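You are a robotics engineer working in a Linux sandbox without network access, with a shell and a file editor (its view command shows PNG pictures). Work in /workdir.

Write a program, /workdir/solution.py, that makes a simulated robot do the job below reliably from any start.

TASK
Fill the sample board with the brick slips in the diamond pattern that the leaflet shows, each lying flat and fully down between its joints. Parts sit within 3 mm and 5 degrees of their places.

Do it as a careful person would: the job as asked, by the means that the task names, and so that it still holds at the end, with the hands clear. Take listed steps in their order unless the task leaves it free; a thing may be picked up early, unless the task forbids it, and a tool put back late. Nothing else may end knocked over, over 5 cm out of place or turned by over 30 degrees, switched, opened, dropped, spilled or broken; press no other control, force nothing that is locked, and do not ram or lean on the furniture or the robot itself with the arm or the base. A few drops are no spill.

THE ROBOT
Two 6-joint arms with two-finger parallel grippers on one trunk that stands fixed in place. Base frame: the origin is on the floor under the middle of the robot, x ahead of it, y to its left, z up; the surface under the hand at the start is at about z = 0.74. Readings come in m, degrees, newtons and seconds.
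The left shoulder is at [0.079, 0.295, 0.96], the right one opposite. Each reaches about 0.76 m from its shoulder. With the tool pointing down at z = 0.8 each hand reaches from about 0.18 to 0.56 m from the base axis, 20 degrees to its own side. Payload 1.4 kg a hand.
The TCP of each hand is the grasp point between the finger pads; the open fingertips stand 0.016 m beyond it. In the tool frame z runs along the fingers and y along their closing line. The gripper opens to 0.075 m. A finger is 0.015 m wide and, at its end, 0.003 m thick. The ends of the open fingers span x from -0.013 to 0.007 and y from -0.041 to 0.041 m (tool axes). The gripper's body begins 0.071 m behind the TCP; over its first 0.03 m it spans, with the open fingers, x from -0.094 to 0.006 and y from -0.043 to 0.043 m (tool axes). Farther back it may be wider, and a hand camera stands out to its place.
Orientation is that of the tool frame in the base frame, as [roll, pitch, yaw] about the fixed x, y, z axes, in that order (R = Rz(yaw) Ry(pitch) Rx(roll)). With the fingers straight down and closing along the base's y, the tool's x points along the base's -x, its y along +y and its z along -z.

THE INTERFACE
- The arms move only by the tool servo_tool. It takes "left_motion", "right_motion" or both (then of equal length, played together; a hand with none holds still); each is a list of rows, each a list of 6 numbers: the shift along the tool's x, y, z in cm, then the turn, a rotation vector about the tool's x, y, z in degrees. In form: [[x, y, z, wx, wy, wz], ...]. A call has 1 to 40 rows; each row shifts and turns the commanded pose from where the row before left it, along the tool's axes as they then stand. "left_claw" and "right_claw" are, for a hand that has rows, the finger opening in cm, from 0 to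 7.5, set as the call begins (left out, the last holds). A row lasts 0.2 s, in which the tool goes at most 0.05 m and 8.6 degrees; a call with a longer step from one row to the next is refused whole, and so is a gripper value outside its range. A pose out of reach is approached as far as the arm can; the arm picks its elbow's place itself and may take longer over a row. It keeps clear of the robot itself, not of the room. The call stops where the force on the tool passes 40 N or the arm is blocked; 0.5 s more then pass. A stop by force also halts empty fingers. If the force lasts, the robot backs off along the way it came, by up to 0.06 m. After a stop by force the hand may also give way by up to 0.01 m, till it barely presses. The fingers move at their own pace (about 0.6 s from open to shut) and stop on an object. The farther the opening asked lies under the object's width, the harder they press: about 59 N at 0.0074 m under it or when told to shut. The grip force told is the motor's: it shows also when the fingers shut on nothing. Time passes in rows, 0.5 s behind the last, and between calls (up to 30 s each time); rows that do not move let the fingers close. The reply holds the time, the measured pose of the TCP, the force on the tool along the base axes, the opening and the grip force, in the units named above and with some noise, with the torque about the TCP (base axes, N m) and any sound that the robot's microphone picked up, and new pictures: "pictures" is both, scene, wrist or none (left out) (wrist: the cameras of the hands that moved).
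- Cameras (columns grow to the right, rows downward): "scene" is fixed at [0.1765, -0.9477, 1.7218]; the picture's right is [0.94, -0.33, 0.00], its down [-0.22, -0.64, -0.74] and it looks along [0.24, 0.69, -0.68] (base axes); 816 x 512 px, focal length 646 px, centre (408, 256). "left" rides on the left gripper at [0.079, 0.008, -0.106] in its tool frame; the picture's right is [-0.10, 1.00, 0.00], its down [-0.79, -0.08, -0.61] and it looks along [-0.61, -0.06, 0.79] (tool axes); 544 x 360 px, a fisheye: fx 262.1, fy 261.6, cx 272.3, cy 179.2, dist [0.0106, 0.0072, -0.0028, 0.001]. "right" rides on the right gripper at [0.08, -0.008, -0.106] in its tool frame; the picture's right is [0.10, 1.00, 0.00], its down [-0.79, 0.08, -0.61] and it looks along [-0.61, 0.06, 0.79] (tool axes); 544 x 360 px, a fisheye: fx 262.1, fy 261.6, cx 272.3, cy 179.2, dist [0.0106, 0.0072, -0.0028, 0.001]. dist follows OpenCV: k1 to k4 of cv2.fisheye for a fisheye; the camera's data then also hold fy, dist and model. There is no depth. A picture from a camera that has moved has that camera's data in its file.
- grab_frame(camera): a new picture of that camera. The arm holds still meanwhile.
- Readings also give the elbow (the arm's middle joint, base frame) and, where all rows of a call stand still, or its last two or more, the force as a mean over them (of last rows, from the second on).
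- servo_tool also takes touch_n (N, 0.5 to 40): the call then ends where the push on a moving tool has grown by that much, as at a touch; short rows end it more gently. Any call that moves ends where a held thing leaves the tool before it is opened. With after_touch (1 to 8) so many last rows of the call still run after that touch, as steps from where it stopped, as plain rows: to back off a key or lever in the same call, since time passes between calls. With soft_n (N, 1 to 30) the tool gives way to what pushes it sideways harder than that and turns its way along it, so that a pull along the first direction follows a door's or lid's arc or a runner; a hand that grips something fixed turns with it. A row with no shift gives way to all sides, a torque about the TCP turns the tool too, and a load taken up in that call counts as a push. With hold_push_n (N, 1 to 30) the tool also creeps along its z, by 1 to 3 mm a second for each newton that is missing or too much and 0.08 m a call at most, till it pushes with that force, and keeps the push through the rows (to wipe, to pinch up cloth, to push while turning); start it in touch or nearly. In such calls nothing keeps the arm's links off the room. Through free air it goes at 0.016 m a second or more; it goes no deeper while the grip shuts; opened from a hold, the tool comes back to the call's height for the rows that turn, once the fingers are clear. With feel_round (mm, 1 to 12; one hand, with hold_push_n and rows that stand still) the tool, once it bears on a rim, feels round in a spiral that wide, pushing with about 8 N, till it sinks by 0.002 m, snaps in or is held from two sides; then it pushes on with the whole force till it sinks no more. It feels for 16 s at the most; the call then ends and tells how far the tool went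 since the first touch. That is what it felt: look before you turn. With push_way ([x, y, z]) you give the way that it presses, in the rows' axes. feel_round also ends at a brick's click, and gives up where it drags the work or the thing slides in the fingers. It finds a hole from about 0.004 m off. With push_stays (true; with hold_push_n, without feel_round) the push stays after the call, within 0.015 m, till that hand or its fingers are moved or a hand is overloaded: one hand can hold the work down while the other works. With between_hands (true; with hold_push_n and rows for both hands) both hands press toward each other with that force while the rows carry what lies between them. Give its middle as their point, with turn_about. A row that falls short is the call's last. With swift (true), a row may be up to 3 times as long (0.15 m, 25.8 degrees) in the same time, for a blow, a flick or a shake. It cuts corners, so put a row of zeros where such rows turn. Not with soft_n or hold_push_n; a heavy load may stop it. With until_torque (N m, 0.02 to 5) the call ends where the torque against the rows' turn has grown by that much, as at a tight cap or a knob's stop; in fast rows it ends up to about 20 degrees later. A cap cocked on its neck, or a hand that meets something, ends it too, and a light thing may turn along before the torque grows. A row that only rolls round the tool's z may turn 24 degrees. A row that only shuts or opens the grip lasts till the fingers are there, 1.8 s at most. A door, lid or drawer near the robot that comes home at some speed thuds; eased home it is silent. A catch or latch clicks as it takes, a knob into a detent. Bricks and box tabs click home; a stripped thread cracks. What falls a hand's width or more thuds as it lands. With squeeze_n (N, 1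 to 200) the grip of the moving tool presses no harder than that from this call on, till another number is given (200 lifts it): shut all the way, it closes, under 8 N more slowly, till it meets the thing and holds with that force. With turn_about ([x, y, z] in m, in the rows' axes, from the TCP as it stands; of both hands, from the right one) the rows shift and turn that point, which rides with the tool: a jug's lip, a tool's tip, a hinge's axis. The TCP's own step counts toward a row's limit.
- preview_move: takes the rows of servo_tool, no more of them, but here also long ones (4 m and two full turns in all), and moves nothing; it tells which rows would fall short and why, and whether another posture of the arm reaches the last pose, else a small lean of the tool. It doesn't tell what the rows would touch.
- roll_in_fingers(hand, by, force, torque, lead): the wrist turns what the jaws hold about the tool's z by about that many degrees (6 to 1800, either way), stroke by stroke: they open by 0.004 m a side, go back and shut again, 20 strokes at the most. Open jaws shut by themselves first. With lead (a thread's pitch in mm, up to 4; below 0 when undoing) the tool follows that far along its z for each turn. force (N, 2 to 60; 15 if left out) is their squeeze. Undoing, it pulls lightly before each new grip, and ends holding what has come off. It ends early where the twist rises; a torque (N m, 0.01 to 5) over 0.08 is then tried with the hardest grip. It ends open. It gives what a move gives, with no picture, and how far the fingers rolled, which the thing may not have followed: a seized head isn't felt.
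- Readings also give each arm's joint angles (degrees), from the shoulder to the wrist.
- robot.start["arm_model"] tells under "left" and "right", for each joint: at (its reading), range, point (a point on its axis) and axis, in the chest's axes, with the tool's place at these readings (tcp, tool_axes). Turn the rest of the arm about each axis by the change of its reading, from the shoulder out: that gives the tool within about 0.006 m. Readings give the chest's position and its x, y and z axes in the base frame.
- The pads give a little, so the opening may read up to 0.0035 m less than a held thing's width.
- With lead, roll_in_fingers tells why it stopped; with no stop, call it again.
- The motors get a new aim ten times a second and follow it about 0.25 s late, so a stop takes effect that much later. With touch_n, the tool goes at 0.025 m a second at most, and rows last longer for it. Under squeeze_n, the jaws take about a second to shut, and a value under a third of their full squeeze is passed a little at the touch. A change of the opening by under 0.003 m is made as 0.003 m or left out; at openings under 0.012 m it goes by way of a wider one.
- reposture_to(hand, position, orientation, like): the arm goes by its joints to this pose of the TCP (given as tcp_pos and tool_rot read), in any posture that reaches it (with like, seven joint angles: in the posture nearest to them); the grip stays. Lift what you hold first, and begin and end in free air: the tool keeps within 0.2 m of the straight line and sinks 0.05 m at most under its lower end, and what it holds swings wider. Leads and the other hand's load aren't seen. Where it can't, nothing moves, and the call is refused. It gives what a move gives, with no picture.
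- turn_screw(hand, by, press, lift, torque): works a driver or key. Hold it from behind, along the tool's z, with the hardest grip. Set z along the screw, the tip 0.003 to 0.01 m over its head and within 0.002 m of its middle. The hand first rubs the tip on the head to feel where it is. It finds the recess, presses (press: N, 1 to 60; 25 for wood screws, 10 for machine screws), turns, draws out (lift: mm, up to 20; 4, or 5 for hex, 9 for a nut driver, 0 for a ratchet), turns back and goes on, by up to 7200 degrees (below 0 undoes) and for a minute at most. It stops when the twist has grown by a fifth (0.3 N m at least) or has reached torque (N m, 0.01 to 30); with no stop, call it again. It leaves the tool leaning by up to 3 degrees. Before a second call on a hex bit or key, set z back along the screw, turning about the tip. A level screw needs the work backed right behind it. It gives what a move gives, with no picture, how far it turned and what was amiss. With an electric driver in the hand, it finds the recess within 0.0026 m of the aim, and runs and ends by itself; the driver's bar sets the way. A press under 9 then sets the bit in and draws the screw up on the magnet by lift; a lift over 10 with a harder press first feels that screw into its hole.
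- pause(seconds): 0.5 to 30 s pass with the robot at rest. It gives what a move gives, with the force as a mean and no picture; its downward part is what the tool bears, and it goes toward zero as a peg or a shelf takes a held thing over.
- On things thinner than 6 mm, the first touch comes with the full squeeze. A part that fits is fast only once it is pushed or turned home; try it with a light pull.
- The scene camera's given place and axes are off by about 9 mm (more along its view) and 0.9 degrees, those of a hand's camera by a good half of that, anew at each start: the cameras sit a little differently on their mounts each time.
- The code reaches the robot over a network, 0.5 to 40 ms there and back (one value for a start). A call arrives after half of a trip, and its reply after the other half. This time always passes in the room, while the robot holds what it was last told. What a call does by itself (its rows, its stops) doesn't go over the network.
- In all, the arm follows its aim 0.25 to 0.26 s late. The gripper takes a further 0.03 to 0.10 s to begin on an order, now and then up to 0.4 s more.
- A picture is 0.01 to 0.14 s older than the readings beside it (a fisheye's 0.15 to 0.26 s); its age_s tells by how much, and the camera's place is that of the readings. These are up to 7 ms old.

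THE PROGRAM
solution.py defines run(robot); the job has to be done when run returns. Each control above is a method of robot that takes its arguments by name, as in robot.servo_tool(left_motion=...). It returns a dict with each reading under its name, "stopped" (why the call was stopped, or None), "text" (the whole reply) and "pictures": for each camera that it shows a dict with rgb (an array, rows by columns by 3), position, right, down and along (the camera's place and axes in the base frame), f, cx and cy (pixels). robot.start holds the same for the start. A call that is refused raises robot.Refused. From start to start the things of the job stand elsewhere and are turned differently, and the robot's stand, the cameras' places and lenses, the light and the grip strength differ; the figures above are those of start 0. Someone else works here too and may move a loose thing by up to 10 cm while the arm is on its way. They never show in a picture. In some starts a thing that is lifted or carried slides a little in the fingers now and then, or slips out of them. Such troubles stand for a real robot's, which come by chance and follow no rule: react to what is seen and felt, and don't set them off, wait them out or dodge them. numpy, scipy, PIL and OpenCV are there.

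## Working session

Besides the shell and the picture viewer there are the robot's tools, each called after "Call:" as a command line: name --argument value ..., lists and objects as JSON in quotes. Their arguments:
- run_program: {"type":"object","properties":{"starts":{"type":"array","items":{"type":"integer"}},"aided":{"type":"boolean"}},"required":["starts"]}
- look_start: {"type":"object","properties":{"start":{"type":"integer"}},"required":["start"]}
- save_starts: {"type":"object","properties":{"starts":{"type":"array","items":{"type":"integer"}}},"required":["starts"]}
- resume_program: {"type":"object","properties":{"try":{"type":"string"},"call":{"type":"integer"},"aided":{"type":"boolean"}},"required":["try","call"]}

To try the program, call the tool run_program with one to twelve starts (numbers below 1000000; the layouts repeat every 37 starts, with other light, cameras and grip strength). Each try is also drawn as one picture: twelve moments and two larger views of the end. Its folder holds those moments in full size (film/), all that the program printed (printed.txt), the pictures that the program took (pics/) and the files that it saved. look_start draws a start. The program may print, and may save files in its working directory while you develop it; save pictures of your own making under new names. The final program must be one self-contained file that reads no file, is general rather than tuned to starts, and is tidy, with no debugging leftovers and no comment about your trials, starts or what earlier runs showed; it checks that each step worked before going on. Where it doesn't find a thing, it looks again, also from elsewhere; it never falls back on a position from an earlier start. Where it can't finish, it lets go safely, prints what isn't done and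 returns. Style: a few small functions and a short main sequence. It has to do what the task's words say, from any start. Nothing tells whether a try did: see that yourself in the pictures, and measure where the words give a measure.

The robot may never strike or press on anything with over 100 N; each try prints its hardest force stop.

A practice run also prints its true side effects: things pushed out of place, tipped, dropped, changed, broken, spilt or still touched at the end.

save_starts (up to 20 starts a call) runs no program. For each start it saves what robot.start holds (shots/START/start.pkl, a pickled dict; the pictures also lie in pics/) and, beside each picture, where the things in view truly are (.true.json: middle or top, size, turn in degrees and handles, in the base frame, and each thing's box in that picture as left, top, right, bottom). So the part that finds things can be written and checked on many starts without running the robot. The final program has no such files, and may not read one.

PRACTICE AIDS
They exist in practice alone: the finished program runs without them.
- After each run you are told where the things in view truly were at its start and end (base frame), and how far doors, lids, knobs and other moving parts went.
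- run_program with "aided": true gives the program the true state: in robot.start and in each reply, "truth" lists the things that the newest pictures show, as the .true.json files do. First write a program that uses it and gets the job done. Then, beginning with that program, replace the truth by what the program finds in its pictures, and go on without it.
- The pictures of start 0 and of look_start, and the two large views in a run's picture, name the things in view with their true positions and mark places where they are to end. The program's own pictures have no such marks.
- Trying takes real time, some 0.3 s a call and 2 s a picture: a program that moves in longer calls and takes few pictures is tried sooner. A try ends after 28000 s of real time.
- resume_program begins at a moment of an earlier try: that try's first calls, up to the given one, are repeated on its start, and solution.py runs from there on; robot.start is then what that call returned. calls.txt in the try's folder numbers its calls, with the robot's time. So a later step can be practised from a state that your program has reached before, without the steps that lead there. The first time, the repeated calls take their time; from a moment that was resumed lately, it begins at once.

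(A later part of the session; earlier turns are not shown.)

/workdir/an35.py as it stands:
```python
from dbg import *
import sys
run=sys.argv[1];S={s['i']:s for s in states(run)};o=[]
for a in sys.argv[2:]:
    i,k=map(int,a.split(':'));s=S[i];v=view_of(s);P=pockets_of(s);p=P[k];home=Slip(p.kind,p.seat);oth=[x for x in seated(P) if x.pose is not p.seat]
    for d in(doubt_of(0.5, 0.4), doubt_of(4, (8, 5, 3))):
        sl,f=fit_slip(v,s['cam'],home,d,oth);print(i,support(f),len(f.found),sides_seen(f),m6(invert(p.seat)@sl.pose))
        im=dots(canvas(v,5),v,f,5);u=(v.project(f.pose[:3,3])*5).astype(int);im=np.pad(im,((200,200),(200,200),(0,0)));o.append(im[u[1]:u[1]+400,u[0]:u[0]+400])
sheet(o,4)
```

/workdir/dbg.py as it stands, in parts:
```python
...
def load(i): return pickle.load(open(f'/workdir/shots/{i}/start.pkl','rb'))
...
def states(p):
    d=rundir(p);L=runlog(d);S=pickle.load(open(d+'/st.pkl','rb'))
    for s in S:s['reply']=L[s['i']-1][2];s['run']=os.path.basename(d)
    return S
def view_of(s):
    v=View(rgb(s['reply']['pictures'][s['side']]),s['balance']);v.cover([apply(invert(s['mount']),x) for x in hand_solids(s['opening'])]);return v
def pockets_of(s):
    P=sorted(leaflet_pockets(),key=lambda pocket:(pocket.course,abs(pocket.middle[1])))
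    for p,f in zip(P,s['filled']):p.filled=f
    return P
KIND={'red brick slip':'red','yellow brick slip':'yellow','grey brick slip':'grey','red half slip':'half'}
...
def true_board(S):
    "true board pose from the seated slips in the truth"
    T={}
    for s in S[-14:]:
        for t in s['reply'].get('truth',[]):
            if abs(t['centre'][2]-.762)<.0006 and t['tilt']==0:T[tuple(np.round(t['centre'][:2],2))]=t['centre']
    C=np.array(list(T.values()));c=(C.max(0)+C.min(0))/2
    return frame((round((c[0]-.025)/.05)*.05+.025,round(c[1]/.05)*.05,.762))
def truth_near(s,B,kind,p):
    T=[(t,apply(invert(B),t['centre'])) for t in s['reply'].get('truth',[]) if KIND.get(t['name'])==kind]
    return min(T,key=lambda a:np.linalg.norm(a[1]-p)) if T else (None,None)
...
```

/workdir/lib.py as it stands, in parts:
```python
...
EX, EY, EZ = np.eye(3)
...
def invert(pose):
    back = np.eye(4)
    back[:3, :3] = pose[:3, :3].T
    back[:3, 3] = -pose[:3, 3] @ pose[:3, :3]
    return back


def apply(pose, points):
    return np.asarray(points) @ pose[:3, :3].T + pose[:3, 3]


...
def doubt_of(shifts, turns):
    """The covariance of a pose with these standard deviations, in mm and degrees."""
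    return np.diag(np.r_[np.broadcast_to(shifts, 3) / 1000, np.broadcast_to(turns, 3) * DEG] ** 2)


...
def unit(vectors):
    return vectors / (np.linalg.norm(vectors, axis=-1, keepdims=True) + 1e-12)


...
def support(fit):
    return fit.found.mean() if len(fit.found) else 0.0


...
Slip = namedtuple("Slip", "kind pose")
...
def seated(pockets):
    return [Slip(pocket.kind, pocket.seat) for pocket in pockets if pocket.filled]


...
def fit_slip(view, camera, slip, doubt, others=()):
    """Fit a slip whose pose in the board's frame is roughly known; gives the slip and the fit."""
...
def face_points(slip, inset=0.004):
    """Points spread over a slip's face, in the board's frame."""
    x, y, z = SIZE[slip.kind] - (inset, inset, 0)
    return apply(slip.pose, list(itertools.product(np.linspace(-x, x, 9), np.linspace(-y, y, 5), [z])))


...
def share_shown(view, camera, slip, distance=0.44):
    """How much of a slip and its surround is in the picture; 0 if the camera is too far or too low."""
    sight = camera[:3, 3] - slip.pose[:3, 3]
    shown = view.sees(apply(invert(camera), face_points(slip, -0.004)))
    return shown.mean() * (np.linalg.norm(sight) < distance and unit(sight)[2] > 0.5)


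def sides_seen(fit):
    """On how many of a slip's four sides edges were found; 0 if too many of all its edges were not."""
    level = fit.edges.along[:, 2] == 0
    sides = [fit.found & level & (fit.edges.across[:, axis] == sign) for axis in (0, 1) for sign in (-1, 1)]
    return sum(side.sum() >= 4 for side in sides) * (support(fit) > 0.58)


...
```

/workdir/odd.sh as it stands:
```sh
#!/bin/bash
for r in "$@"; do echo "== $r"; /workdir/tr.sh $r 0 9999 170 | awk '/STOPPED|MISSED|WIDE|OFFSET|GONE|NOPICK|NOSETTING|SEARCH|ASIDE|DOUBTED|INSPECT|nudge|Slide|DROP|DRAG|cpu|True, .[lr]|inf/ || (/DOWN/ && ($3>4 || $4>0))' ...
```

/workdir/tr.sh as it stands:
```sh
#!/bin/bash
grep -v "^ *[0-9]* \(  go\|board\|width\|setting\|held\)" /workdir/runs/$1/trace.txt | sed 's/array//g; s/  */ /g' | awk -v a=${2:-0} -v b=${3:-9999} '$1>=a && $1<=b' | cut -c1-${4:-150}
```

View /workdir/v/a.png

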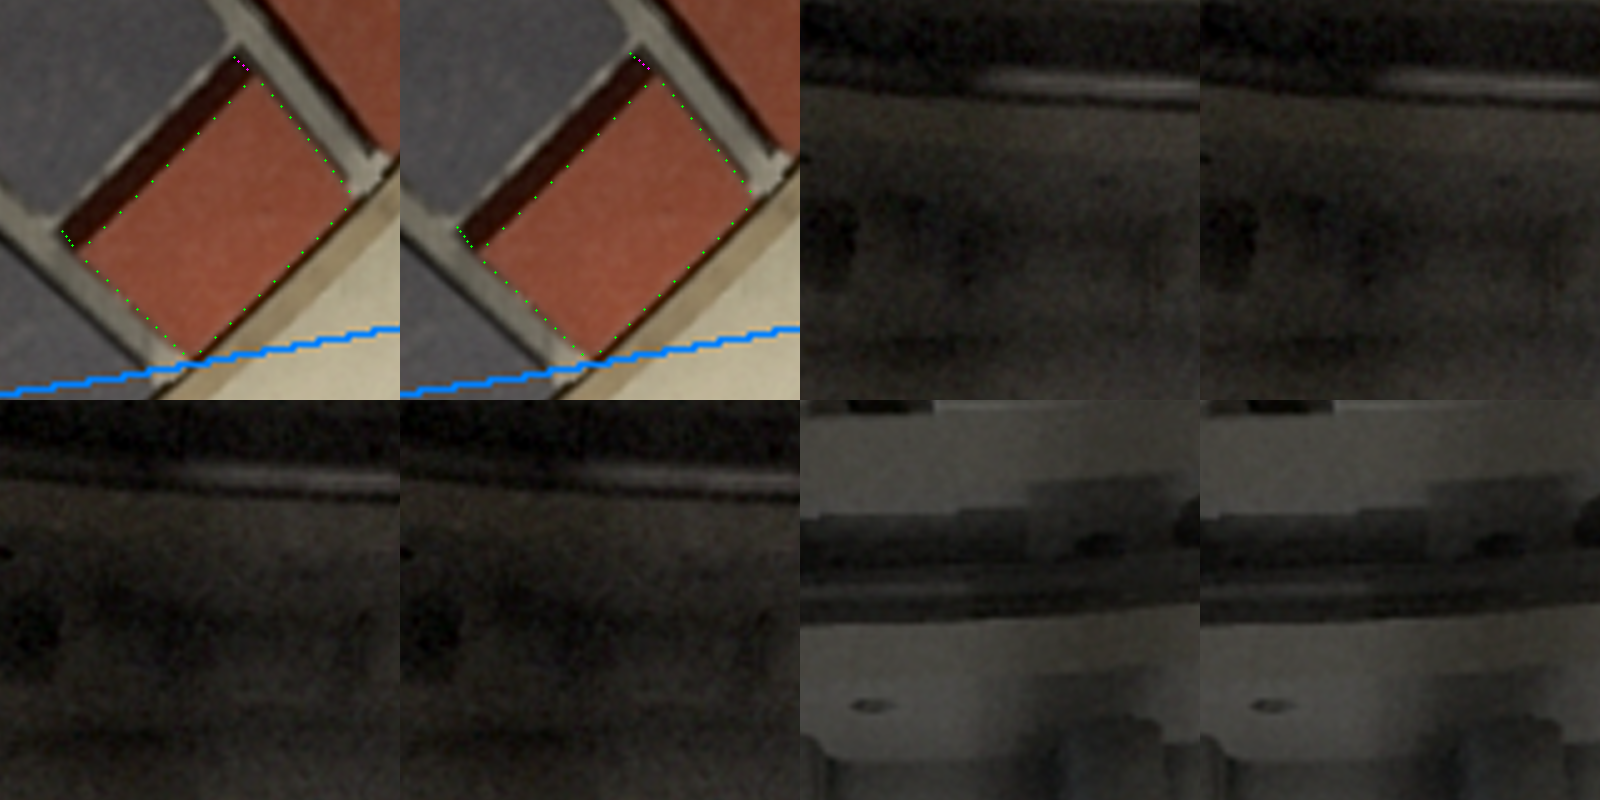

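```bash
cd /workdir && python an35.py 028_start38 654:11 699:11 719:11 722:12
```

```text
654 0.95 40 3 [ 0.17 -0.52  0.19  0.02  0.1  -0.01]
654 1.0 42 3 [ 1.13 -0.31  2.92  1.21  0.08  0.04]
699 0.7954545454545454 44 3 [ 0.49 -0.33  0.25  0.02  0.04 -0.  ]
699 0.9318181818181818 44 4 [-0.11  0.62  5.28  8.36  0.32 -0.02]
719 0.7045454545454546 44 3 [-0.57 -0.27  0.22  0.02 -0.04 -0.03]
719 1.0 44 4 [ 0.17 -0.03  5.47  4.31 -0.04  0.05]
722 0.7045454545454546 44 3 [ 0.12 -0.9   0.13  0.07  0.01 -0.02]
722 0.9772727272727273 44 4 [ 0.8  -0.42  3.56  6.36 -0.96 -0.45]
```

View /workdir/v/a.png

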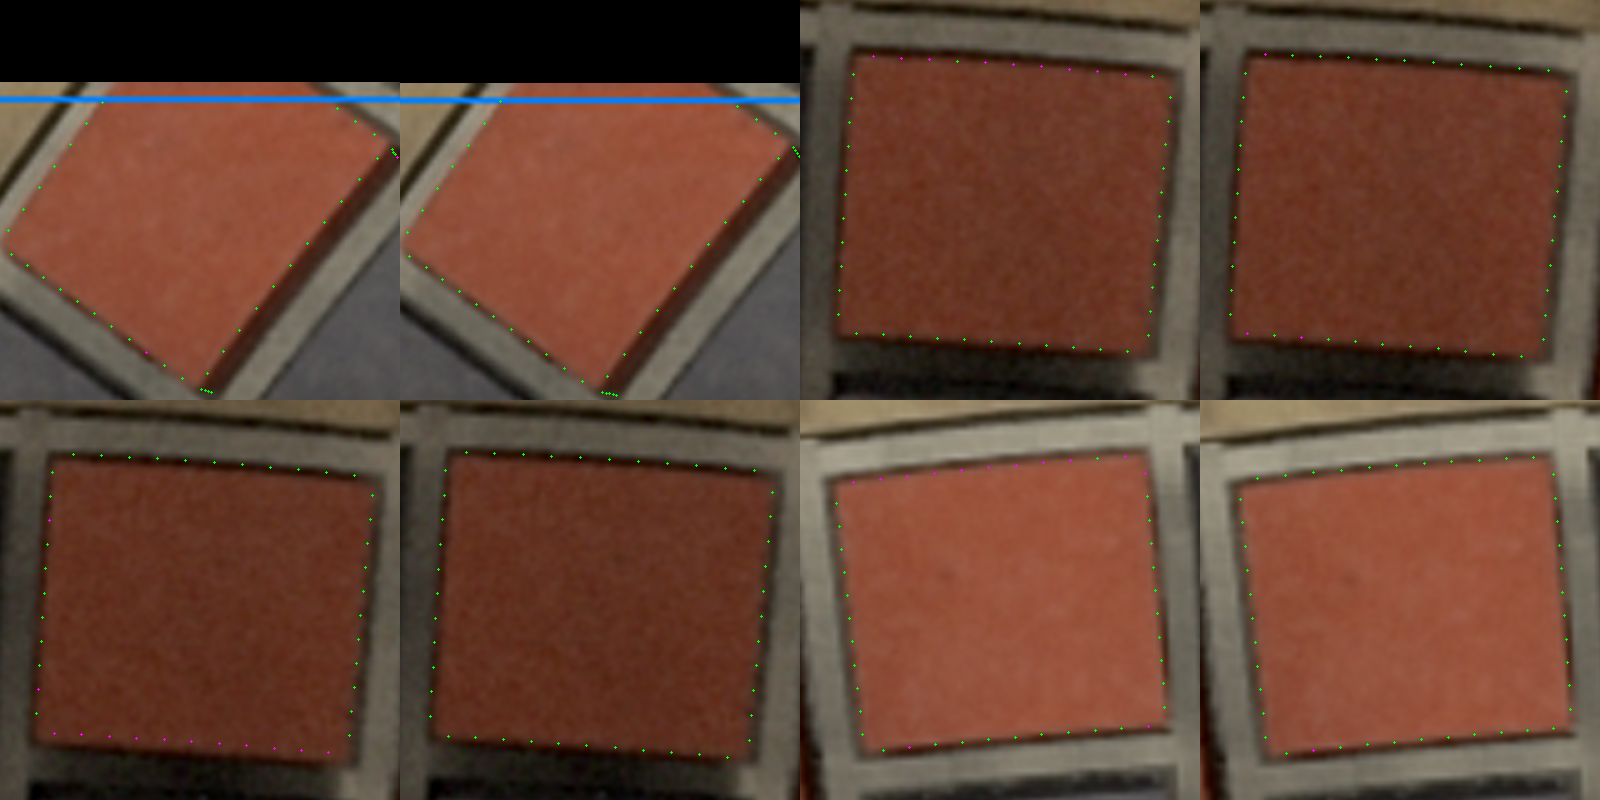

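```bash
cd /workdir && cat > an36.py <<'E'
from dbg import *
import sys
from multiprocessing import Pool
def one(run):
    S=states(run);B=true_board(S);out=[];rng=np.random.default_rng(0)
    for s in S:
        if s['who'] not in('scan','confirm'):continue
        v=None;P=pockets_of(s)
        for k,p in enumerate(P):
            t,c=truth_near(s,B,p.kind,p.middle)
            if t is None or np.linalg.norm((c-p.middle)[:2])>.009 or abs(abs(t['yaw'])-90)>8:continue
            good=abs(c[2])<.001
            if v is None:v=view_of(s)
            home=Slip(p.kind,p.seat);cam=s['cam']
            if share_shown(v,cam,home,.28)<.7:continue
            ang=np.degrees(np.arccos(unit(cam[:3,3]-p.seat[:3,3]-EZ*.01)[2]))
            if good and ang>20 and rng.random()<.6:continue
            oth=[x for x in seated(P) if x.pose is not p.seat];r=[]
            for d in(doubt_of(0.5, 0.4), doubt_of(4, (8, 5, 3))):
                sl,f=fit_slip(v,cam,home,d,oth);off=face_points(sl,0)-face_points(home,0)
                r+=[support(f),sides_seen(f),np.abs(off[:,:2]).max()*1e3,off[:,2].max()*1e3]
            out.append(dict(run=run,i=s['i'],k=k,kind=p.kind,good=good,ang=ang,r=r,z=c[2]*1e3,tilt=t['tilt'],dist=np.linalg.norm(cam[:3,3]-p.seat[:3,3])))
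    return out
if __name__=='__main__':
    with Pool(2) as P:o=sum(P.map(one,sys.argv[1:],1),[])
    pickle.dump(o,open('home2.pkl','wb'))
E
time python an36.py 028_start38 028_start39 028_start49 028_start50 020_start81 024_start81 024_start54 024_start45 020_start54
cat > an37.py <<'E'
import pickle,numpy as np
o=pickle.load(open('home2.pkl','rb'))
def verdict(r):
    q=r[4:] if r[4]>r[0]+.04 else r[:4]
    return q[1]==4 and q[2]<3 and q[3]<6
for good in(True,False):
  for a,b in((0,8),(8,14),(14,20),(20,28),(28,40),(40,70)):
    s=[x for x in o if x['good']==good and a<=x['ang']<b]
    print(good,a,b,len(s),'pass',sum(verdict(x['r']) for x in s),' halves',sum(x['kind']=='half' for x in s),sum(verdict(x['r']) for x in s if x['kind']=='half'))
for x in o:
    if not x['good'] and(verdict(x['r']) or x['ang']<16):print(x['run'],x['i'],x['kind'],round(x['ang']),round(x['z']),x['tilt'],np.round(x['r'],2),verdict(x['r']))
E
python an37.py
```

```text
True 0 8 81 pass 63  halves 27 15
True 8 14 53 pass 39  halves 11 9
True 14 20 163 pass 145  halves 38 34
True 20 28 110 pass 93  halves 35 32
True 28 40 147 pass 119  halves 39 35
True 40 70 105 pass 89  halves 18 17
False 0 8 17 pass 0  halves 0 0
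False 8 14 1 pass 0  halves 0 0
False 14 20 2 pass 0  halves 0 0
False 20 28 5 pass 0  halves 0 0
False 28 40 6 pass 0  halves 0 0
False 40 70 3 pass 0  halves 0 0
028_start38 563 yellow 1 12 16 [2.800e-01 0.000e+00 3.600e-01 1.000e-02 6.700e-01 4.000e+00 4.570e+00
 1.272e+01] False
028_start38 577 yellow 1 6 16 [ 0.17  0.    0.46  0.13  0.96  4.    4.3  13.25] False
028_start39 415 grey 1 6 15 [0.59 3.   0.68 0.18 0.82 4.   0.76 9.18] False
028_start39 469 grey 0 6 15 [0.47 0.   0.31 0.1  0.88 4.   1.31 8.39] False
028_start39 693 red 0 6 15 [ 0.45  0.    0.17  0.18  0.92  4.    1.6  10.3 ] False
028_start49 383 grey 16 6 15 [ 0.44  0.    0.78  0.07  1.    4.    1.27 11.13] False
028_start49 437 grey 2 6 15 [ 0.45  0.    0.38  0.25  0.85  4.    2.92 11.27] False
028_start49 598 yellow 2 12 17 [ 0.28  0.    0.21  0.03  0.86  4.    3.36 14.03] False
028_start50 532 yellow 1 12 0 [ 0.17  0.    0.38 -0.07  1.    4.    5.78 13.53] False
020_start81 540 red 1 6 16 [ 0.09  0.    0.97  0.12  0.98  4.    3.41 10.31] False
020_start81 547 red 8 6 14 [ 0.53  0.    0.52  0.36  1.    4.    1.55 10.17] False
020_start81 550 red 1 6 14 [0.52 0.   0.44 0.21 0.89 4.   0.84 9.06] False
020_start81 589 red 1 6 15 [0.14 0.   0.31 0.08 0.8  4.   3.42 9.35] False
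020_start81 596 red 7 6 15 [ 0.25  0.    1.78  0.2   1.    4.    2.45 10.14] False
020_start81 599 red 2 6 15 [ 0.12  0.    0.03  0.15  0.93  4.    3.47 10.69] False
020_start81 602 red 2 6 15 [ 0.71  3.    2.6   0.14  0.99  4.    3.04 11.89] False
020_start81 609 red 8 6 15 [ 0.46  0.    1.84  0.24  1.    4.    2.12 10.15] False
024_start81 455 red 2 6 15 [0.5  0.   0.41 0.17 0.98 4.   1.11 9.78] False
020_start54 143 red 16 6 7 [0.52 0.   0.29 0.22 0.97 4.   3.1  8.49] False
020_start54 145 red 1 6 7 [ 0.33  0.    0.52  0.18  0.82  4.    5.89 11.64] False
real	0m20.272s
user	0m34.743s
sys	0m2.291s
```

```bash
cd /workdir && cat > an38.py <<'E'
import pickle,glob,numpy as np
for f in sorted(glob.glob('runs/0*/log.pkl')):
    try:L=pickle.load(open(f,'rb'))
    except Exception:continue
    for i,(n,k,r) in enumerate(L):
        if 'held thing left' in str(r.get('stopped')):
            side='left' if 'left_motion' in k else 'right'
            j=max([j for j in range(i) if L[j][1].get(side+'_claw')==0] or [0])
            p0,p1=np.array(L[j][2][side+'_tcp_pos']),np.array(r[side+'_tcp_pos'])
            print(f[5:-8],i,side,'calls since',i-j,'dt %.1f'%(r['t']-L[j][2]['t']),'moved',np.round((p1-p0)*1e3),r['stopped'][11:17],len(k[side+'_motion']))
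E
python an38.py
```

```text
Traceback (most recent call last):
  File "/workdir/an38.py", line 5, in <module>
    for i,(n,k,r) in enumerate(L):
          ^^^^^^^
ValueError: too many values to unpack (expected 3)
```

```bash
cd /workdir && sed -i 's/    for i,(n,k,r) in enumerate(L):/    if not isinstance(L,list) or len(L[0])!=3:continue\n    for i,(n,k,r) in enumerate(L):/' an38.py && python an38.py
```

```text
007_start4 35 left calls since 2 dt 4.1 moved [ 37. -82.  58.] row 8  14
012_start19 230 right calls since 3 dt 4.1 moved [ 84. 112.  76.] row 7  19
012_start19 345 right calls since 3 dt 4.2 moved [ 13. 153.  57.] row 8  23
018_start44 331 right calls since 1 dt 1.8 moved [-1.  0. 39.] row 6  8
018_start56 227 right calls since 3 dt 5.1 moved [ 98. 172.  77.] row 9  18
020_start46 40 left calls since 3 dt 9.3 moved [ 137. -375.   78.] row 33 37
024_start41 425 right calls since 1 dt 1.9 moved [-1. -1. 41.] row 7  13
024_start45 126 left calls since 1 dt 2.1 moved [-0.  1. 46.] row 8  9
024_start54 39 left calls since 3 dt 4.3 moved [ 29. -43.  63.] row 8  40
024_start54 168 left calls since 1 dt 2.6 moved [ 1. -0. 52.] row 9  13
026_start56 141 right calls since 1 dt 2.1 moved [ 1. -0. 48.] row 8  8
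028_start38 570 left calls since 1 dt 2.1 moved [ 1.  0. 44.] row 8  9
028_start38 593 right calls since 1 dt 1.7 moved [ 2. -1. 40.] row 6  8
028_start39 256 left calls since 1 dt 1.8 moved [-1.  1. 39.] row 8  9
028_start39 292 left calls since 1 dt 1.8 moved [ 1. -1. 43.] row 8  9
028_start49 285 left calls since 1 dt 1.7 moved [-1.  0. 38.] row 7  9
```

```bash
cd /workdir && cat > an39.py <<'E'
from dbg import *
import sys
for run in sys.argv[1:]:
    S=states(run);B=true_board(S);seen={}
    for s in S:
        for t in s['reply'].get('truth',[]):
            if t['name'] in KIND and not s['held']:
                c=apply(invert(B),t['centre'])*1e3
                if (t['tilt']>3 or (abs(c[2]+12)>1.5 and abs(c[2])>1.5)):
                    key=(KIND[t['name']],*np.round(c/8).astype(int),t['tilt']//5)
                    e=seen.setdefault(key,[c.round(),t['yaw'],t['tilt'],[],[]]);e[3].append(s['i'])
                    if any(k==key[0] and np.linalg.norm(p[:2,3]*1e3-c[:2])<12 and abs(np.degrees(np.arccos(abs(p[2,2])))-min(t['tilt'],180-t['tilt']))<8 for k,p in s['loose']):e[4].append(s['i'])
    for k,e in seen.items():print(run[4:],k[0],*e[:3],'views',e[3][0],e[3][-1],len(e[3]),'known',e[4][:1])
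E
python an39.py 028_start38 028_start39 028_start49 028_start50; ./odd.sh 028_start49 028_start50 | grep -v "DOWN\|ASIDE\|DROP\|GONE\|OFFSET" | cut -c1-130
```

```text
start38 red [102. 232.   1.] 65.0 14 views 103 109 4 known [109]
start38 red [121. 156.  14.] 83.0 2 views 128 132 3 known [132]
start38 half [  67. -245.  -12.] 91.0 180 views 229 233 3 known [233]
start38 half [  61. -138.    0.] 90.0 180 views 254 728 65 known []
start38 half [ 68. 180.  14.] -90.0 0 views 298 320 4 known [300]
start38 yellow [-122.   -3.   12.] -89.0 16 views 561 565 3 known [565]
start38 yellow [-123.    0.    6.] -88.0 16 views 577 577 1 known []
start39 red [ 79. 227.   1.] -95.0 16 views 99 109 6 known [101]
start39 red [113. 150.  13.] -88.0 2 views 127 129 2 known [129]
start39 half [  85. -213.    0.] -108.0 90 views 221 880 169 known []
start39 half [ 64. 247. -12.] -86.0 180 views 283 301 5 known [287]
start39 half [ 60. 214.   0.] 90.0 90 views 343 880 151 known []
start39 grey [  -2. -110.    6.] 90.0 15 views 413 415 2 known []
start39 grey [ -2. 110.   6.] 89.0 15 views 464 469 3 known []
start39 red [-122.  110.    6.] 91.0 15 views 691 693 2 known []
start49 red [120. 148.  10.] -90.0 12 views 126 132 4 known [130]
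start49 half [  84. -197.    1.] -91.0 48 views 221 227 4 known []
start49 half [ 69. 242. -12.] -92.0 180 views 273 277 3 known [277]
start49 half [ 63. 243. -12.] -89.0 180 views 292 294 2 known [294]
start49 grey [  -3. -110.    6.] 90.0 15 views 381 383 2 known []
start49 grey [ -3. 110.   6.] -91.0 15 views 435 437 2 known []
start49 yellow [-122.   -2.   12.] 91.0 17 views 596 598 2 known []
start50 red [ 77. 228.   2.] -77.0 15 views 98 100 2 known [100]
start50 red [117. 148.  12.] -85.0 8 views 120 122 2 known [122]
start50 red [119. 148.  10.] -88.0 12 views 130 133 2 known [133]
start50 half [ 63. 202.   0.] 89.0 40 views 270 276 4 known []
start50 grey [   8. -159.   14.] -91.0 2 views 316 320 3 known [320]
start50 yellow [-125.   -4.   12.] -89.0 0 views 530 532 2 known []
== 028_start49
 21 WIDE 0.856 305 [ 0.5 -0.2 -2.4 0.2 0.5 0.2]
238 MISSED [ 1.9 0.9 35.3 0.3 27.8 0.7]
286 STOPPED stopped in row 7 (left hand): the held thing left the tool; the commanded pose is now the measured one []
383 CHOSE nudge 0.000 [ 1.9 -0.2 -0. ] (True, ([ 11.9, 0. , 0. ]))
437 CHOSE nudge 0.000 [ 2.5 0.4 -0. ] (True, ([ 15.8, 0. , 0. ]))
469 CHOSE grey 3 4.897 ('Slide', False, 'left', ([216.4, 243.7, -13.6, -0.5, -0.2, 92.4]))
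472 CHOSE grey 3 4.897 ('Slide', False, 'left', ([215.1, 245.6, -12.6, -0.3, 0.4, 92.2]))
478 DRAG [ 3.6 28.2 9.9 -5.1 0.3 0.7] [-86.1 -5.3 -20.9] [-65. 0. 0.] [4.8, 0.1, 4.1]
481 CHOSE grey 3 4.122 ('Slide', False, 'left', ([199.1, 244.7, -13.1, -0.2, -0.3, 96.6]))
485 DRAG [ 2.6 30.5 13.6 -6.1 0.2 1.2] [-90.7 -4.7 -21. ] [-65. 0. 0.] [4.5, -0.7, 3.1]
598 CHOSE nudge 0.000 [ 2.4 2.9 -0. ] (True, ([ 13.5, 0. , 0. ]))
654 INSPECT
672 cpu 149.700
== 028_start50
 45 WIDE 0.614 355 [-0.4 0.5 0.7 -0. 0.1 0.1]
108 WIDE 0.612 260 [-1.4 -4. 0.6 0.2 -0.2 -0.2]
126 NOPICK
146 WIDE 0.617 256 [-0.2 -0.4 0.2 0.2 -0. -0.2]
363 NOPICK
532 CHOSE nudge 0.000 [ 5.4 3.6 -0. ] (True, ([ 18.7, 0. , 0. ]))
562 CHOSE red 4 4.787 ('Slide', False, 'right', ([ 203.6, -261. , -13.1, -0.1, -0.1, 49.5]))
568 CHOSE red 4 4.787 ('Slide', False, 'right', ([ 202.4, -259.9, -12.9, 0.1, -0.1, 49.5]))
573 DRAG [-0.5 -9.9 2.3 1.9 -0.5 -0.4] [-73.9 0.4 -4.8] [-65. 0. 0.] [5.1, -0.4, 7.6]
621 INSPECT
637 cpu 132.557
```

```bash
cd /workdir && ls && wc -l src/* && cat build.sh mk.sh mkd.sh mko.sh && cat src/a_geom.py src/b_view.py
```

```text
an1.py
an10.py
an11.py
an12.py
an13.py
an14.py
an15.py
an16.py
an17.py
an18.py
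an19.py
an2.py
an20.py
an21.py
an22.py
an23.py
an24.py
an25.py
an26.py
an27.py
an28.py
an29.py
an3.py
an30.py
an31.py
an32.py
an33.py
an34.py
an35.py
an36.py
an37.py
an38.py
an39.py
an4.py
an5.py
an6.py
an7.py
an8.py
an9.py
bf.py
boards.pkl
build.sh
cal.pkl
dbg.py
ed.py
ev.py
ev2.py
ev3.py
ev4.py
ev5.py
exp
finger.pkl
fit0.pkl
home.pkl
home2.pkl
kin.py
lay.py
lib.py
mk.sh
mkd.sh
mko.sh
mkr.py
odd.sh
pics
reach.py
runs
shots
show.py
sim.py
solution.py
src
src_old
src_v1
src_v2
src_v3
start0
t.py
t2.py
tk.py
tr.sh
v
   71 src/a_geom.py
  151 src/b_view.py
  137 src/c_models.py
   77 src/d_chain.py
  195 src/e_finding.py
  240 src/f_arm.py
  179 src/g_plan.py
  329 src/h_job.py
 1379 total
#!/bin/bash
cd /workdir; cat src/[a-y]_*.py > lib.py
#!/bin/bash
cd /workdir; ./build.sh; cat lib.py exp/rec.py > solution.py; python -c "import ast;ast.parse(open('solution.py').read())"
#!/bin/bash
cd /workdir; ./mk.sh; echo "SEED,NDROP,PDROP=$1,$2,$3" >> solution.py; cat exp/drop.py >> solution.py
#!/bin/bash
cd /workdir; ./mk.sh; echo "OSEED,POFF=$1,$2" >> solution.py; cat exp/off.py >> solution.py
import itertools
from collections import namedtuple

import cv2
import numpy as np

DEG = np.pi / 180
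EX, EY, EZ = np.eye(3)


# ---------------------------------------------------------------- poses

def frame(shift=(0, 0, 0), turn=(0, 0, 0)):
    """The 4 x 4 pose with this place and this rotation vector."""
    pose = np.eye(4)
    pose[:3, :3] = cv2.Rodrigues(np.array(turn, float))[0]
    pose[:3, 3] = shift
    return pose


def from_axes(axes, place):
    """The pose whose x, y and z axes lie nearest to the three given."""
    u, _, v = np.linalg.svd(np.array(axes, float).T)
    pose = frame(place)
    pose[:3, :3] = u @ v
    return pose


def invert(pose):
    back = np.eye(4)
    back[:3, :3] = pose[:3, :3].T
    back[:3, 3] = -pose[:3, 3] @ pose[:3, :3]
    return back


def apply(pose, points):
    return np.asarray(points) @ pose[:3, :3].T + pose[:3, 3]


def twist(pose):
    """Shift and rotation vector of a pose, as six numbers."""
    r = pose[:3, :3]
    axis = np.array([r[2, 1] - r[1, 2], r[0, 2] - r[2, 0], r[1, 0] - r[0, 1]]) / 2
    sine = np.linalg.norm(axis)
    return np.r_[pose[:3, 3], axis * np.arctan2(sine, (np.trace(r) - 1) / 2) / max(sine, 1e-12)]


def twisted(six):
    return frame(six[:3], six[3:])


def doubt_of(shifts, turns):
    """The covariance of a pose with these standard deviations, in mm and degrees."""
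    return np.diag(np.r_[np.broadcast_to(shifts, 3) / 1000, np.broadcast_to(turns, 3) * DEG] ** 2)


def shifted(pose, shift):
    return frame(shift) @ pose


def alike(one, other, distance, degrees):
    between = invert(one) @ other
    return np.linalg.norm(between[:3, 3]) < distance and np.trace(between[:3, :3]) > 1 + 2 * np.cos(degrees * DEG)


def unit(vectors):
    return vectors / (np.linalg.norm(vectors, axis=-1, keepdims=True) + 1e-12)


def corners(half):
    return np.array(list(itertools.product((-1, 1), repeat=3))) * half


# ---------------------------------------------------------------- pictures and edge fitting

# Points on edges, the way along each, and the way across it: to its brighter side or, where it has a hue,
# to the side that shows this hue. A crease shows it on both sides.
Edges = namedtuple("Edges", "points along across hue crease")
# A fitted pose, its covariance, and which of the edge points were found in the picture.
Fit = namedtuple("Fit", "pose cov found edges")


def edges_of(rows):
    return Edges(*(np.concatenate(part) for part in zip(np.zeros((5, 0, 3)), *rows)))


def edge(points, along, across, hue=0, crease=False):
    return Edges(*np.broadcast_arrays(points, along, across, hue, crease))


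def some(edges, keep):
    return Edges(*(part[keep] for part in edges))


def sample(image, pixels):
    """The image at fractional pixels, of shape (m, n, 2)."""
    pixels = pixels.astype(np.float32)
    return cv2.remap(image, pixels[..., 0], pixels[..., 1], cv2.INTER_LINEAR)


class View:
    """A picture of a hand's fisheye camera."""

    def __init__(self, picture, balance=1.0):
        self.lens = picture
        self.image = cv2.GaussianBlur((picture["rgb"] * balance).astype(np.float32), (0, 0), 0.7)
        self.read_pose = from_axes([picture[k] for k in ("right", "down", "along")], picture["position"])
        rows, columns = self.image.shape[:2]
        v, u = np.mgrid[:rows, :columns]
        self.usable = ((np.hypot(u - picture["cx"], v - picture["cy"]) < 0.505 * columns)
                       & (u > 2) & (v > 2) & (u < columns - 3) & (v < rows - 3))

    def project(self, points):
        """Pixels of points given in the camera's frame."""
        lens = self.lens
        radius = np.hypot(points[..., 0], points[..., 1]) + 1e-12
        angle = np.arctan2(radius, points[..., 2])
        scale = angle * np.polyval(np.r_[lens["dist"][::-1], 1], angle ** 2) / radius
        return np.stack([lens["f"] * points[..., 0] * scale + lens["cx"],
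                         lens["fy"] * points[..., 1] * scale + lens["cy"]], -1)

    def lookup(self, image, points):
        """The image's values where these points of the camera's frame are seen."""
        pixels = np.rint(self.project(points)).astype(int)
        return image[np.clip(pixels[..., 1], 0, len(image) - 1), np.clip(pixels[..., 0], 0, image.shape[1] - 1)]

    def rectify(self, image, camera, xs, ys, z):
        """The image laid onto a level grid, as seen by a camera at this pose."""
        grid = np.stack(np.broadcast_arrays(xs[:, None], ys, z), -1)
        return sample(image, self.project(apply(invert(camera), grid).astype(np.float32)))

    def sees(self, points):
        return self.lookup(self.usable, points)

    def cover(self, solids, margin=3):
        """Rule out the pixels that show these convex solids, each given by its corners."""
        mask = np.zeros(self.usable.shape, np.uint8)
        for solid in solids:
            cv2.fillConvexPoly(mask, cv2.convexHull(np.rint(self.project(solid)).astype(np.int32)), 1)
        self.usable = self.usable & (cv2.dilate(mask, np.ones((2 * margin + 1,) * 2, np.uint8)) == 0)

    def contrasts(self, pose, edges, reach):
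        """Contrast across each edge in half pixels up to `reach`, and the pixels per change of pose."""
        pixels = self.project(apply(pose, edges.points))
        slopes = np.stack([self.project(apply(pose, edges.points + 1e-5 * e)) - pixels for e in np.eye(3)], 1) / 1e-5
        along = unit(np.einsum("nk,nkc->nc", edges.along, slopes))
        across = along[:, ::-1] * (-1, 1)
        gain = np.einsum("nkc,nc->nk", slopes, across)
        side = np.where((gain * edges.across).sum(1) < 0, -1, 1)[:, None]
        across, gain = across * side, gain * side
        steps = np.arange(-2 * reach - 4, 2 * reach + 5) / 2
        line = pixels[:, None] + across[:, None] * steps[:, None]
        profile = sum(sample(self.image, line + along[:, None] * s) for s in (-1.5, 0, 1.5)) / 3
        grey, hue = profile.mean(2), np.einsum("nsc,nc->ns", profile, edges.hue)
        brighter, more_hue = grey[:, 5:-3] - grey[:, 3:-5], hue[:, 5:-3] - hue[:, 3:-5]
        hued = np.clip(hue / (grey + 10) / 0.13 - 0.2, 0, 1)
        outline = more_hue + 0.13 * np.linalg.norm(edges.hue, axis=1, keepdims=True) * np.abs(brighter)
        step = np.where(edges.crease[:, :1], np.abs(brighter) * hued[:, :-8], outline)
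        contrast = np.where(edges.hue.any(1)[:, None], step * hued[:, 8:], brighter)
        level = grey.mean(1)[:, None] + 30
        return contrast / level, np.hstack([gain, np.cross(edges.points, gain)])


def search_pose(view, pose, edges, doubt):
    """The change of pose, drawn from ever narrower clouds, that lays most edges on contrast."""
    rng, spread = np.random.default_rng(0), np.linalg.cholesky(doubt)
    blur = np.linalg.norm(view.contrasts(pose, edges, 1)[1] @ spread, axis=1)
    reach = int(np.clip(3 * np.percentile(blur, 80), 4, 40))
    contrast, gain = view.contrasts(pose, edges, reach)
    strength, gain = np.tanh(contrast / 0.1).astype(np.float32), gain @ spread
    best = np.zeros((1, 6))
    for width in (1, 0.6, 0.35, 0.2, 0.1, 0.05):
        blurred = cv2.GaussianBlur(strength, (0, 0), sigmaX=max(0.5, 0.25 * width * reach), sigmaY=0.01)
        cloud = np.vstack([best, best[rng.integers(len(best), size=800)] + rng.normal(size=(800, 6)) * width])
        at = np.clip(np.rint(2 * (cloud @ gain.T + reach)).astype(int), 0, 4 * reach)
        score = blurred[np.arange(len(gain)), at].mean(1) - 0.002 * (cloud ** 2).sum(1)
        best = cloud[np.argsort(-score)[:12]]
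    return spread @ best[0]


def edge_offsets(view, pose, edges, reach):
    """How many pixels from its expected place each edge is seen, and whether it is seen at all."""
    contrast, gain = view.contrasts(pose, edges, reach)
    peak = np.argmax(contrast[:, 1:-1], 1) + 1
    before, top, after = (contrast[np.arange(len(peak)), peak + k] for k in (-1, 0, 1))
    offset = (peak + 0.5 * (before - after) / np.minimum(before - 2 * top + after, -1e-9)) / 2 - reach
    return offset, (top > 0.02) & (top >= before) & (top >= after), gain


def align(view, pose, visible_edges, doubt):
    """Fit a model's pose in the camera's frame; `doubt` is the covariance of `pose` along the model's axes."""
    guess, edges, prior = pose, visible_edges(pose), np.linalg.inv(doubt)
    if len(edges.points) >= 12:
        pose = pose @ twisted(search_pose(view, pose, edges, doubt))
        edges = visible_edges(pose)
    if len(edges.points) < 12:
        return Fit(guess, doubt, np.zeros(len(edges.points), bool), edges)
    for reach in (4, 3, 3, 2, 2, 2):
        offset, found, gain = edge_offsets(view, pose, edges, reach)
        drift, change = twist(invert(guess) @ pose), np.zeros(6)
        for _ in range(5):
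            weight = found / (1 + ((offset - gain @ change) / (0.25 * reach)) ** 2)
            information = gain.T @ (gain * weight[:, None]) + prior
            change = np.linalg.solve(information, gain.T @ (offset * weight) - prior @ drift)
        pose = pose @ twisted(change)
    return Fit(pose, np.linalg.inv(information), found & (np.abs(offset - gain @ change) < 1), edges)


def support(fit):
    return fit.found.mean() if len(fit.found) else 0.0


def behind_boxes(eye, points, boxes):
    """Which points are hidden from `eye` by boxes, each given as (pose, half size)."""
    hidden = np.zeros(len(points), bool)
    for pose, half in boxes:
        start = apply(invert(pose), eye)
        ray = apply(invert(pose), points) - start + 1e-12
        low, high = (-half - start) / ray, (half - start) / ray
        enter, leave = np.minimum(low, high).max(1), np.maximum(low, high).min(1)
        hidden |= (enter < leave) & (enter < 1) & (leave > 0)
    return hidden
```

```bash
cd /workdir && cat src/c_models.py src/d_chain.py
```

```text
# ---------------------------------------------------------------- the hand's shape (tool frame)

TIP = 0.016
CAMERA_BODY = (0.087, 0, -0.115)
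FINGER_Z = np.array([13.3, 11.3, 5.3, -2.7, -12.7, -22.7, -37.7, -52.7, -66.7]) * 1e-3
FINGER_THICK = np.array([2.5, 2.75, 3.7, 5.0, 6.5, 10.1, 16.1, 22.0, 25.0]) * 1e-3
FINGER_FRONT = np.array([6.8, 6.9, 7.0, 7.2, 7.3, 7.5, 7.8, 8.1, 8.4]) * 1e-3
FINGER_BACK = np.array([-4.5, -4.9, -11.9, -19.6, -27.9, -36.0, -48.0, -60.0, -71.0]) * 1e-3
PAD_RELIEF = -0.0004 + 0.04 * (FINGER_Z[0] - FINGER_Z)


def finger_sections(opening, side):
    """The four corners of a finger at each height, from its tip to its root."""
    inner, outer = side * (opening / 2 + PAD_RELIEF), side * (opening / 2 + FINGER_THICK)
    return np.stack([np.c_[x, y, FINGER_Z] for x, y in (
        (FINGER_FRONT, outer), (FINGER_BACK, inner), (FINGER_FRONT, inner), (FINGER_BACK, outer))], 1)


def hand_solids(opening):
    solids = [corners((0.052, 0.0125, 0.02)) + (-0.043, y, -0.0837) for y in np.linspace(-0.055, 0.055, 6)]
    for side in (-1, 1):
        sections = finger_sections(opening, side)
        solids += [np.vstack(pair) for pair in zip(sections, sections[1:])]
    return solids


def hand_points(opening):
    """Points that mark out the fingers, the gripper's body and the camera."""
    fingers = np.vstack([finger_sections(opening, side) for side in (-1, 1)]).reshape(-1, 3) + EZ * (TIP - FINGER_Z[0])
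    body = itertools.product(np.linspace(-0.094, 0.008, 4), np.linspace(-0.066, 0.066, 5), (-0.066, -0.101))
    return np.vstack([fingers, list(body), corners(0.02) + CAMERA_BODY])


def finger_outline(opening):
    """The edges at which the fingers stand dark against the table, seen from the hand's camera."""
    rows = []
    for side in (-1, 1):
        sections = finger_sections(opening, side)
        for corner, last, bright in ((0, -0.0507, side * EY), (1, -0.0267, -side * EY)):
            heights = np.arange(0.0093, last, -0.002)
            line = np.stack([np.interp(-heights, -FINGER_Z, c) for c in sections[:, corner].T], 1)
            rows.append(edge(line, unit(np.gradient(line, axis=0)), bright))
        tip = np.linspace(sections[0, 0], sections[0, 2], 5)[1:-1]
        rows += [edge(tip, EY, EX + EZ)] * 2
    return edges_of(rows)


# ---------------------------------------------------------------- the board and the slips
# The board's frame lies at the middle of the label, level with the joints' tops, x away from the robot.
# A slip's frame lies at its middle, x along its course, z through its face.

COURSE, STRETCH = 0.060, 0.110
JOINT_TOP, JOINT_FOOT = 0.0025, 0.0045      # half widths of a joint, above and below its chamfer
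CHAMFER, POCKET_DEPTH = 0.003, 0.010
FULL, HALF = np.array([0.050, 0.025, 0.010]), np.array([0.0225, 0.025, 0.010])
BEVEL = 0.00025
SIZE = {"red": FULL, "yellow": FULL, "grey": FULL, "half": HALF}
# A slip's tint against the board's (log of red over green, and of green over blue), how far that may stray,
# and a blend of red, green and blue that is high on the slip and nought on the board.
TINT = {"red": (0.64, 0.18), "half": (0.64, 0.18), "yellow": (0.18, 0.52), "grey": (-0.02, -0.18)}
TINT_SPREAD = {"red": 0.33, "half": 0.33, "yellow": 0.22, "grey": 0.115}
HUE = {"red": (1, -0.5, -0.5), "half": (1, -0.5, -0.5), "yellow": (0.5, 0.3, -0.8), "grey": (-1.2, -1.2, 2.4)}
LEAFLET = (("red", "yellow", "red"),
           ("half", "grey", "grey", "half"),
           ("grey", None, "grey"),
           ("half", "grey", "grey", "half"),
           ("red", "yellow", "red"))


class Pocket:
    """A place between the joints, and the kind of slip that belongs in it."""

    def __init__(self, kind, course, x, y):
        self.kind, self.course = kind, course
        self.middle = np.array([x, y, 0.0])
        self.cell = SIZE[kind][1::-1] + 0.005
        self.seat = frame((x, y, SIZE[kind][2] - POCKET_DEPTH), (0, 0, 90 * DEG))
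        self.filled, self.nudges = False, 0


def leaflet_pockets():
    pockets = []
    for course, kinds in enumerate(LEAFLET):
        y = 1.5 * STRETCH
        for kind in kinds:
            length = STRETCH / 2 if kind == "half" else STRETCH
            if kind:
                pockets.append(Pocket(kind, course, (2 - course) * COURSE, y - length / 2))
            y -= length
    return pockets


def pocket_edges(view, pose, pocket):
    """The edges of an empty pocket's walls that the camera can tell apart."""
    eye, rows = invert(pose)[:3, 3], []
    for axis, sign in itertools.product((0, 1), (-1, 1)):
        out, along = sign * np.eye(3)[axis], np.eye(3)[1 - axis]
        span = pocket.cell[1 - axis] - 0.009
        centre = pocket.middle + out * pocket.cell[axis] + np.linspace(-span, span, int(span / 0.0035))[:, None] * along
        lines = [centre - out * JOINT_TOP, centre - out * JOINT_FOOT - EZ * CHAMFER,
                 centre - out * JOINT_FOOT - EZ * POCKET_DEPTH]
        distance = np.linalg.norm(centre - eye, axis=1)
        sight = unit(centre - eye)
        lean = np.arctan2(sight @ out, -sight[:, 2])
        pixels = view.lens["f"] / distance
        chamfer = pixels * ((JOINT_FOOT - JOINT_TOP) * np.cos(lean) + CHAMFER * np.sin(lean))
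        wall = pixels * (POCKET_DEPTH - CHAMFER) * np.sin(lean)
        rows += [edge(lines[0][(wall < 0.7) | (chamfer > 3.5)], along, out),
                 edge(lines[1][(wall > 3) & (chamfer > 3.5)], along, out),
                 edge(lines[2][wall > 3], along, -out)]
    edges = edges_of(rows)
    mouth = edges.points + (eye - edges.points) * (-edges.points[:, 2:] / (eye[2] - edges.points[:, 2:]))
    return some(edges, (np.abs(mouth - pocket.middle)[:, :2] < pocket.cell - JOINT_TOP + 1e-4).all(1))


def slip_edges(view, pose, kind, step=0.004):
    """The edges of a slip that face the camera and that it can tell apart."""
    eye, half, rows = invert(pose)[:3, 3], SIZE[kind] - BEVEL, []
    for axis, i, j in ((0, 1, 2), (1, 0, 2), (2, 0, 1)):
        span = half[axis] - 0.003
        for si, sj in itertools.product((-1, 1), repeat=2):
            points = np.zeros((int((span + 0.026) / step), 3))
            points[:, axis], points[:, i], points[:, j] = np.linspace(-span, span, len(points)), si * half[i], sj * half[j]
            sight = np.array([si * eye[i] - half[i], sj * eye[j] - half[j]])
            widths = 2 * half[[j, i]] * sight / np.hypot(*sight) * view.lens["f"] / np.linalg.norm(eye)
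            if widths.max() > 2.5:
                inward = -si * np.eye(3)[i] - sj * np.eye(3)[j]
                rows.append(edge(points, np.eye(3)[axis], inward, HUE[kind], widths.min() > 2.5))
    return edges_of(rows)


def in_sight(view, pose, edges, boxes=()):
    """The edges that neither the hand nor boxes hide; the boxes are given in the model's frame."""
    keep = view.sees(apply(pose, edges.points))
    return some(edges, keep & ~behind_boxes(invert(pose)[:3, 3], edges.points, boxes))


# ---------------------------------------------------------------- the arms

JOINTS = [0, 1, 3, 4, 5, 6]


class Chain:
    """An arm's kinematics as its readings have it."""

    def __init__(self, start, side):
        model = start["arm_model"][side]
        chest = from_axes(start["chest axes"], start["chest position"])
        self.zero = np.radians(model["at"])[JOINTS]
        self.limits = np.radians(model["range"])[JOINTS].T
        self.points = apply(chest, model["point"])[JOINTS]
        self.axes = unit(np.array(model["axis"])[JOINTS] @ chest[:3, :3].T)
        self.home = chest @ from_axes(model["tool_axes"], model["tcp"])
        self.spins = np.zeros((6, 4, 4))
        self.spins[:, :3, :3] = np.cross(np.eye(3), self.axes[:, None])
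        self.spins[:, :3, 3] = np.cross(self.points, self.axes)

    def links(self, joints):
        angles = (joints - self.zero)[:, None, None]
        turns = np.eye(4) + np.sin(angles) * self.spins + (1 - np.cos(angles)) * self.spins @ self.spins
        return np.array(list(itertools.accumulate(turns, np.matmul)))

    def tool(self, joints):
        return self.links(joints)[-1] @ self.home

    def camera_gap(self, joints):
        """How far the hand's camera is from the middle of the upper arm."""
        links = self.links(joints)
        shoulder, elbow = (apply(links[i], self.points[i]) for i in (1, 2))
        return np.linalg.norm(np.linspace(shoulder, elbow, 20) - apply(links[-1] @ self.home, CAMERA_BODY), axis=1).min()

    def jacobian(self, joints):
        """The tool's twist, in its own axes, for a turn of each joint."""
        links = self.links(joints)
        links = invert(links[-1] @ self.home) @ links
        axes = np.einsum("nij,nj->ni", links[:, :3, :3], self.axes)
        points = np.einsum("nij,nj->ni", links[:, :3, :3], self.points) + links[:, :3, 3]
        return np.vstack([np.cross(points, axes).T, axes.T])

    def solve(self, pose, joints=None):
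        """The joint angles, elbow up, that give this pose; None if there are none."""
        if joints is None:
            out = complex(*(apply(pose, -0.16 * EZ) - self.points[0])[:2])
            swing, roll = self.axes[0, 2] * np.angle([out, -out / complex(*pose[:2, 0])])
            joints = np.r_[swing, np.radians([40, 80, 50, 90]), roll]
        for _ in range(20):
            miss = twist(invert(self.tool(joints)) @ pose)
            if np.abs(miss).max() < 1e-6:
                return joints
            slopes = self.jacobian(joints)
            step = np.linalg.solve(slopes.T @ slopes + 1e-8 * np.eye(6), slopes.T @ miss)
            joints = joints + step * min(1, 0.4 / np.abs(step).max())
        return None

    def rows(self, start, end, step):
        """Rows for servo_tool that take the joints evenly from start to end, by at most `step` a row."""
        # An elbow that is nearly straight follows quick moves only late.
        elbow_step = max(0.6 * DEG, 0.08 * (min(start[2], end[2]) - 25 * DEG))
        for count in itertools.count(1 + int(abs(end[2] - start[2]) / elbow_step)):
            poses = [self.tool(joints) for joints in np.linspace(start, end, count + 1)]
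            rows = np.array([twist(invert(a) @ b) for a, b in zip(poses, poses[1:])])
            if np.linalg.norm(rows[:, :3], axis=1).max() < step and np.linalg.norm(rows[:, 3:], axis=1).max() < 8.4 * DEG:
                return (rows * np.repeat([100, 1 / DEG], 3)).tolist()


def pose_at(position, orientation):
    roll, pitch, yaw = np.radians(orientation)
    return frame(position, EZ * yaw) @ frame(turn=EY * pitch) @ frame(turn=EX * roll)


def read_pose(reply, side):
    return pose_at(reply[side + "_tcp_pos"], reply[side + "_tool_rot"])
```

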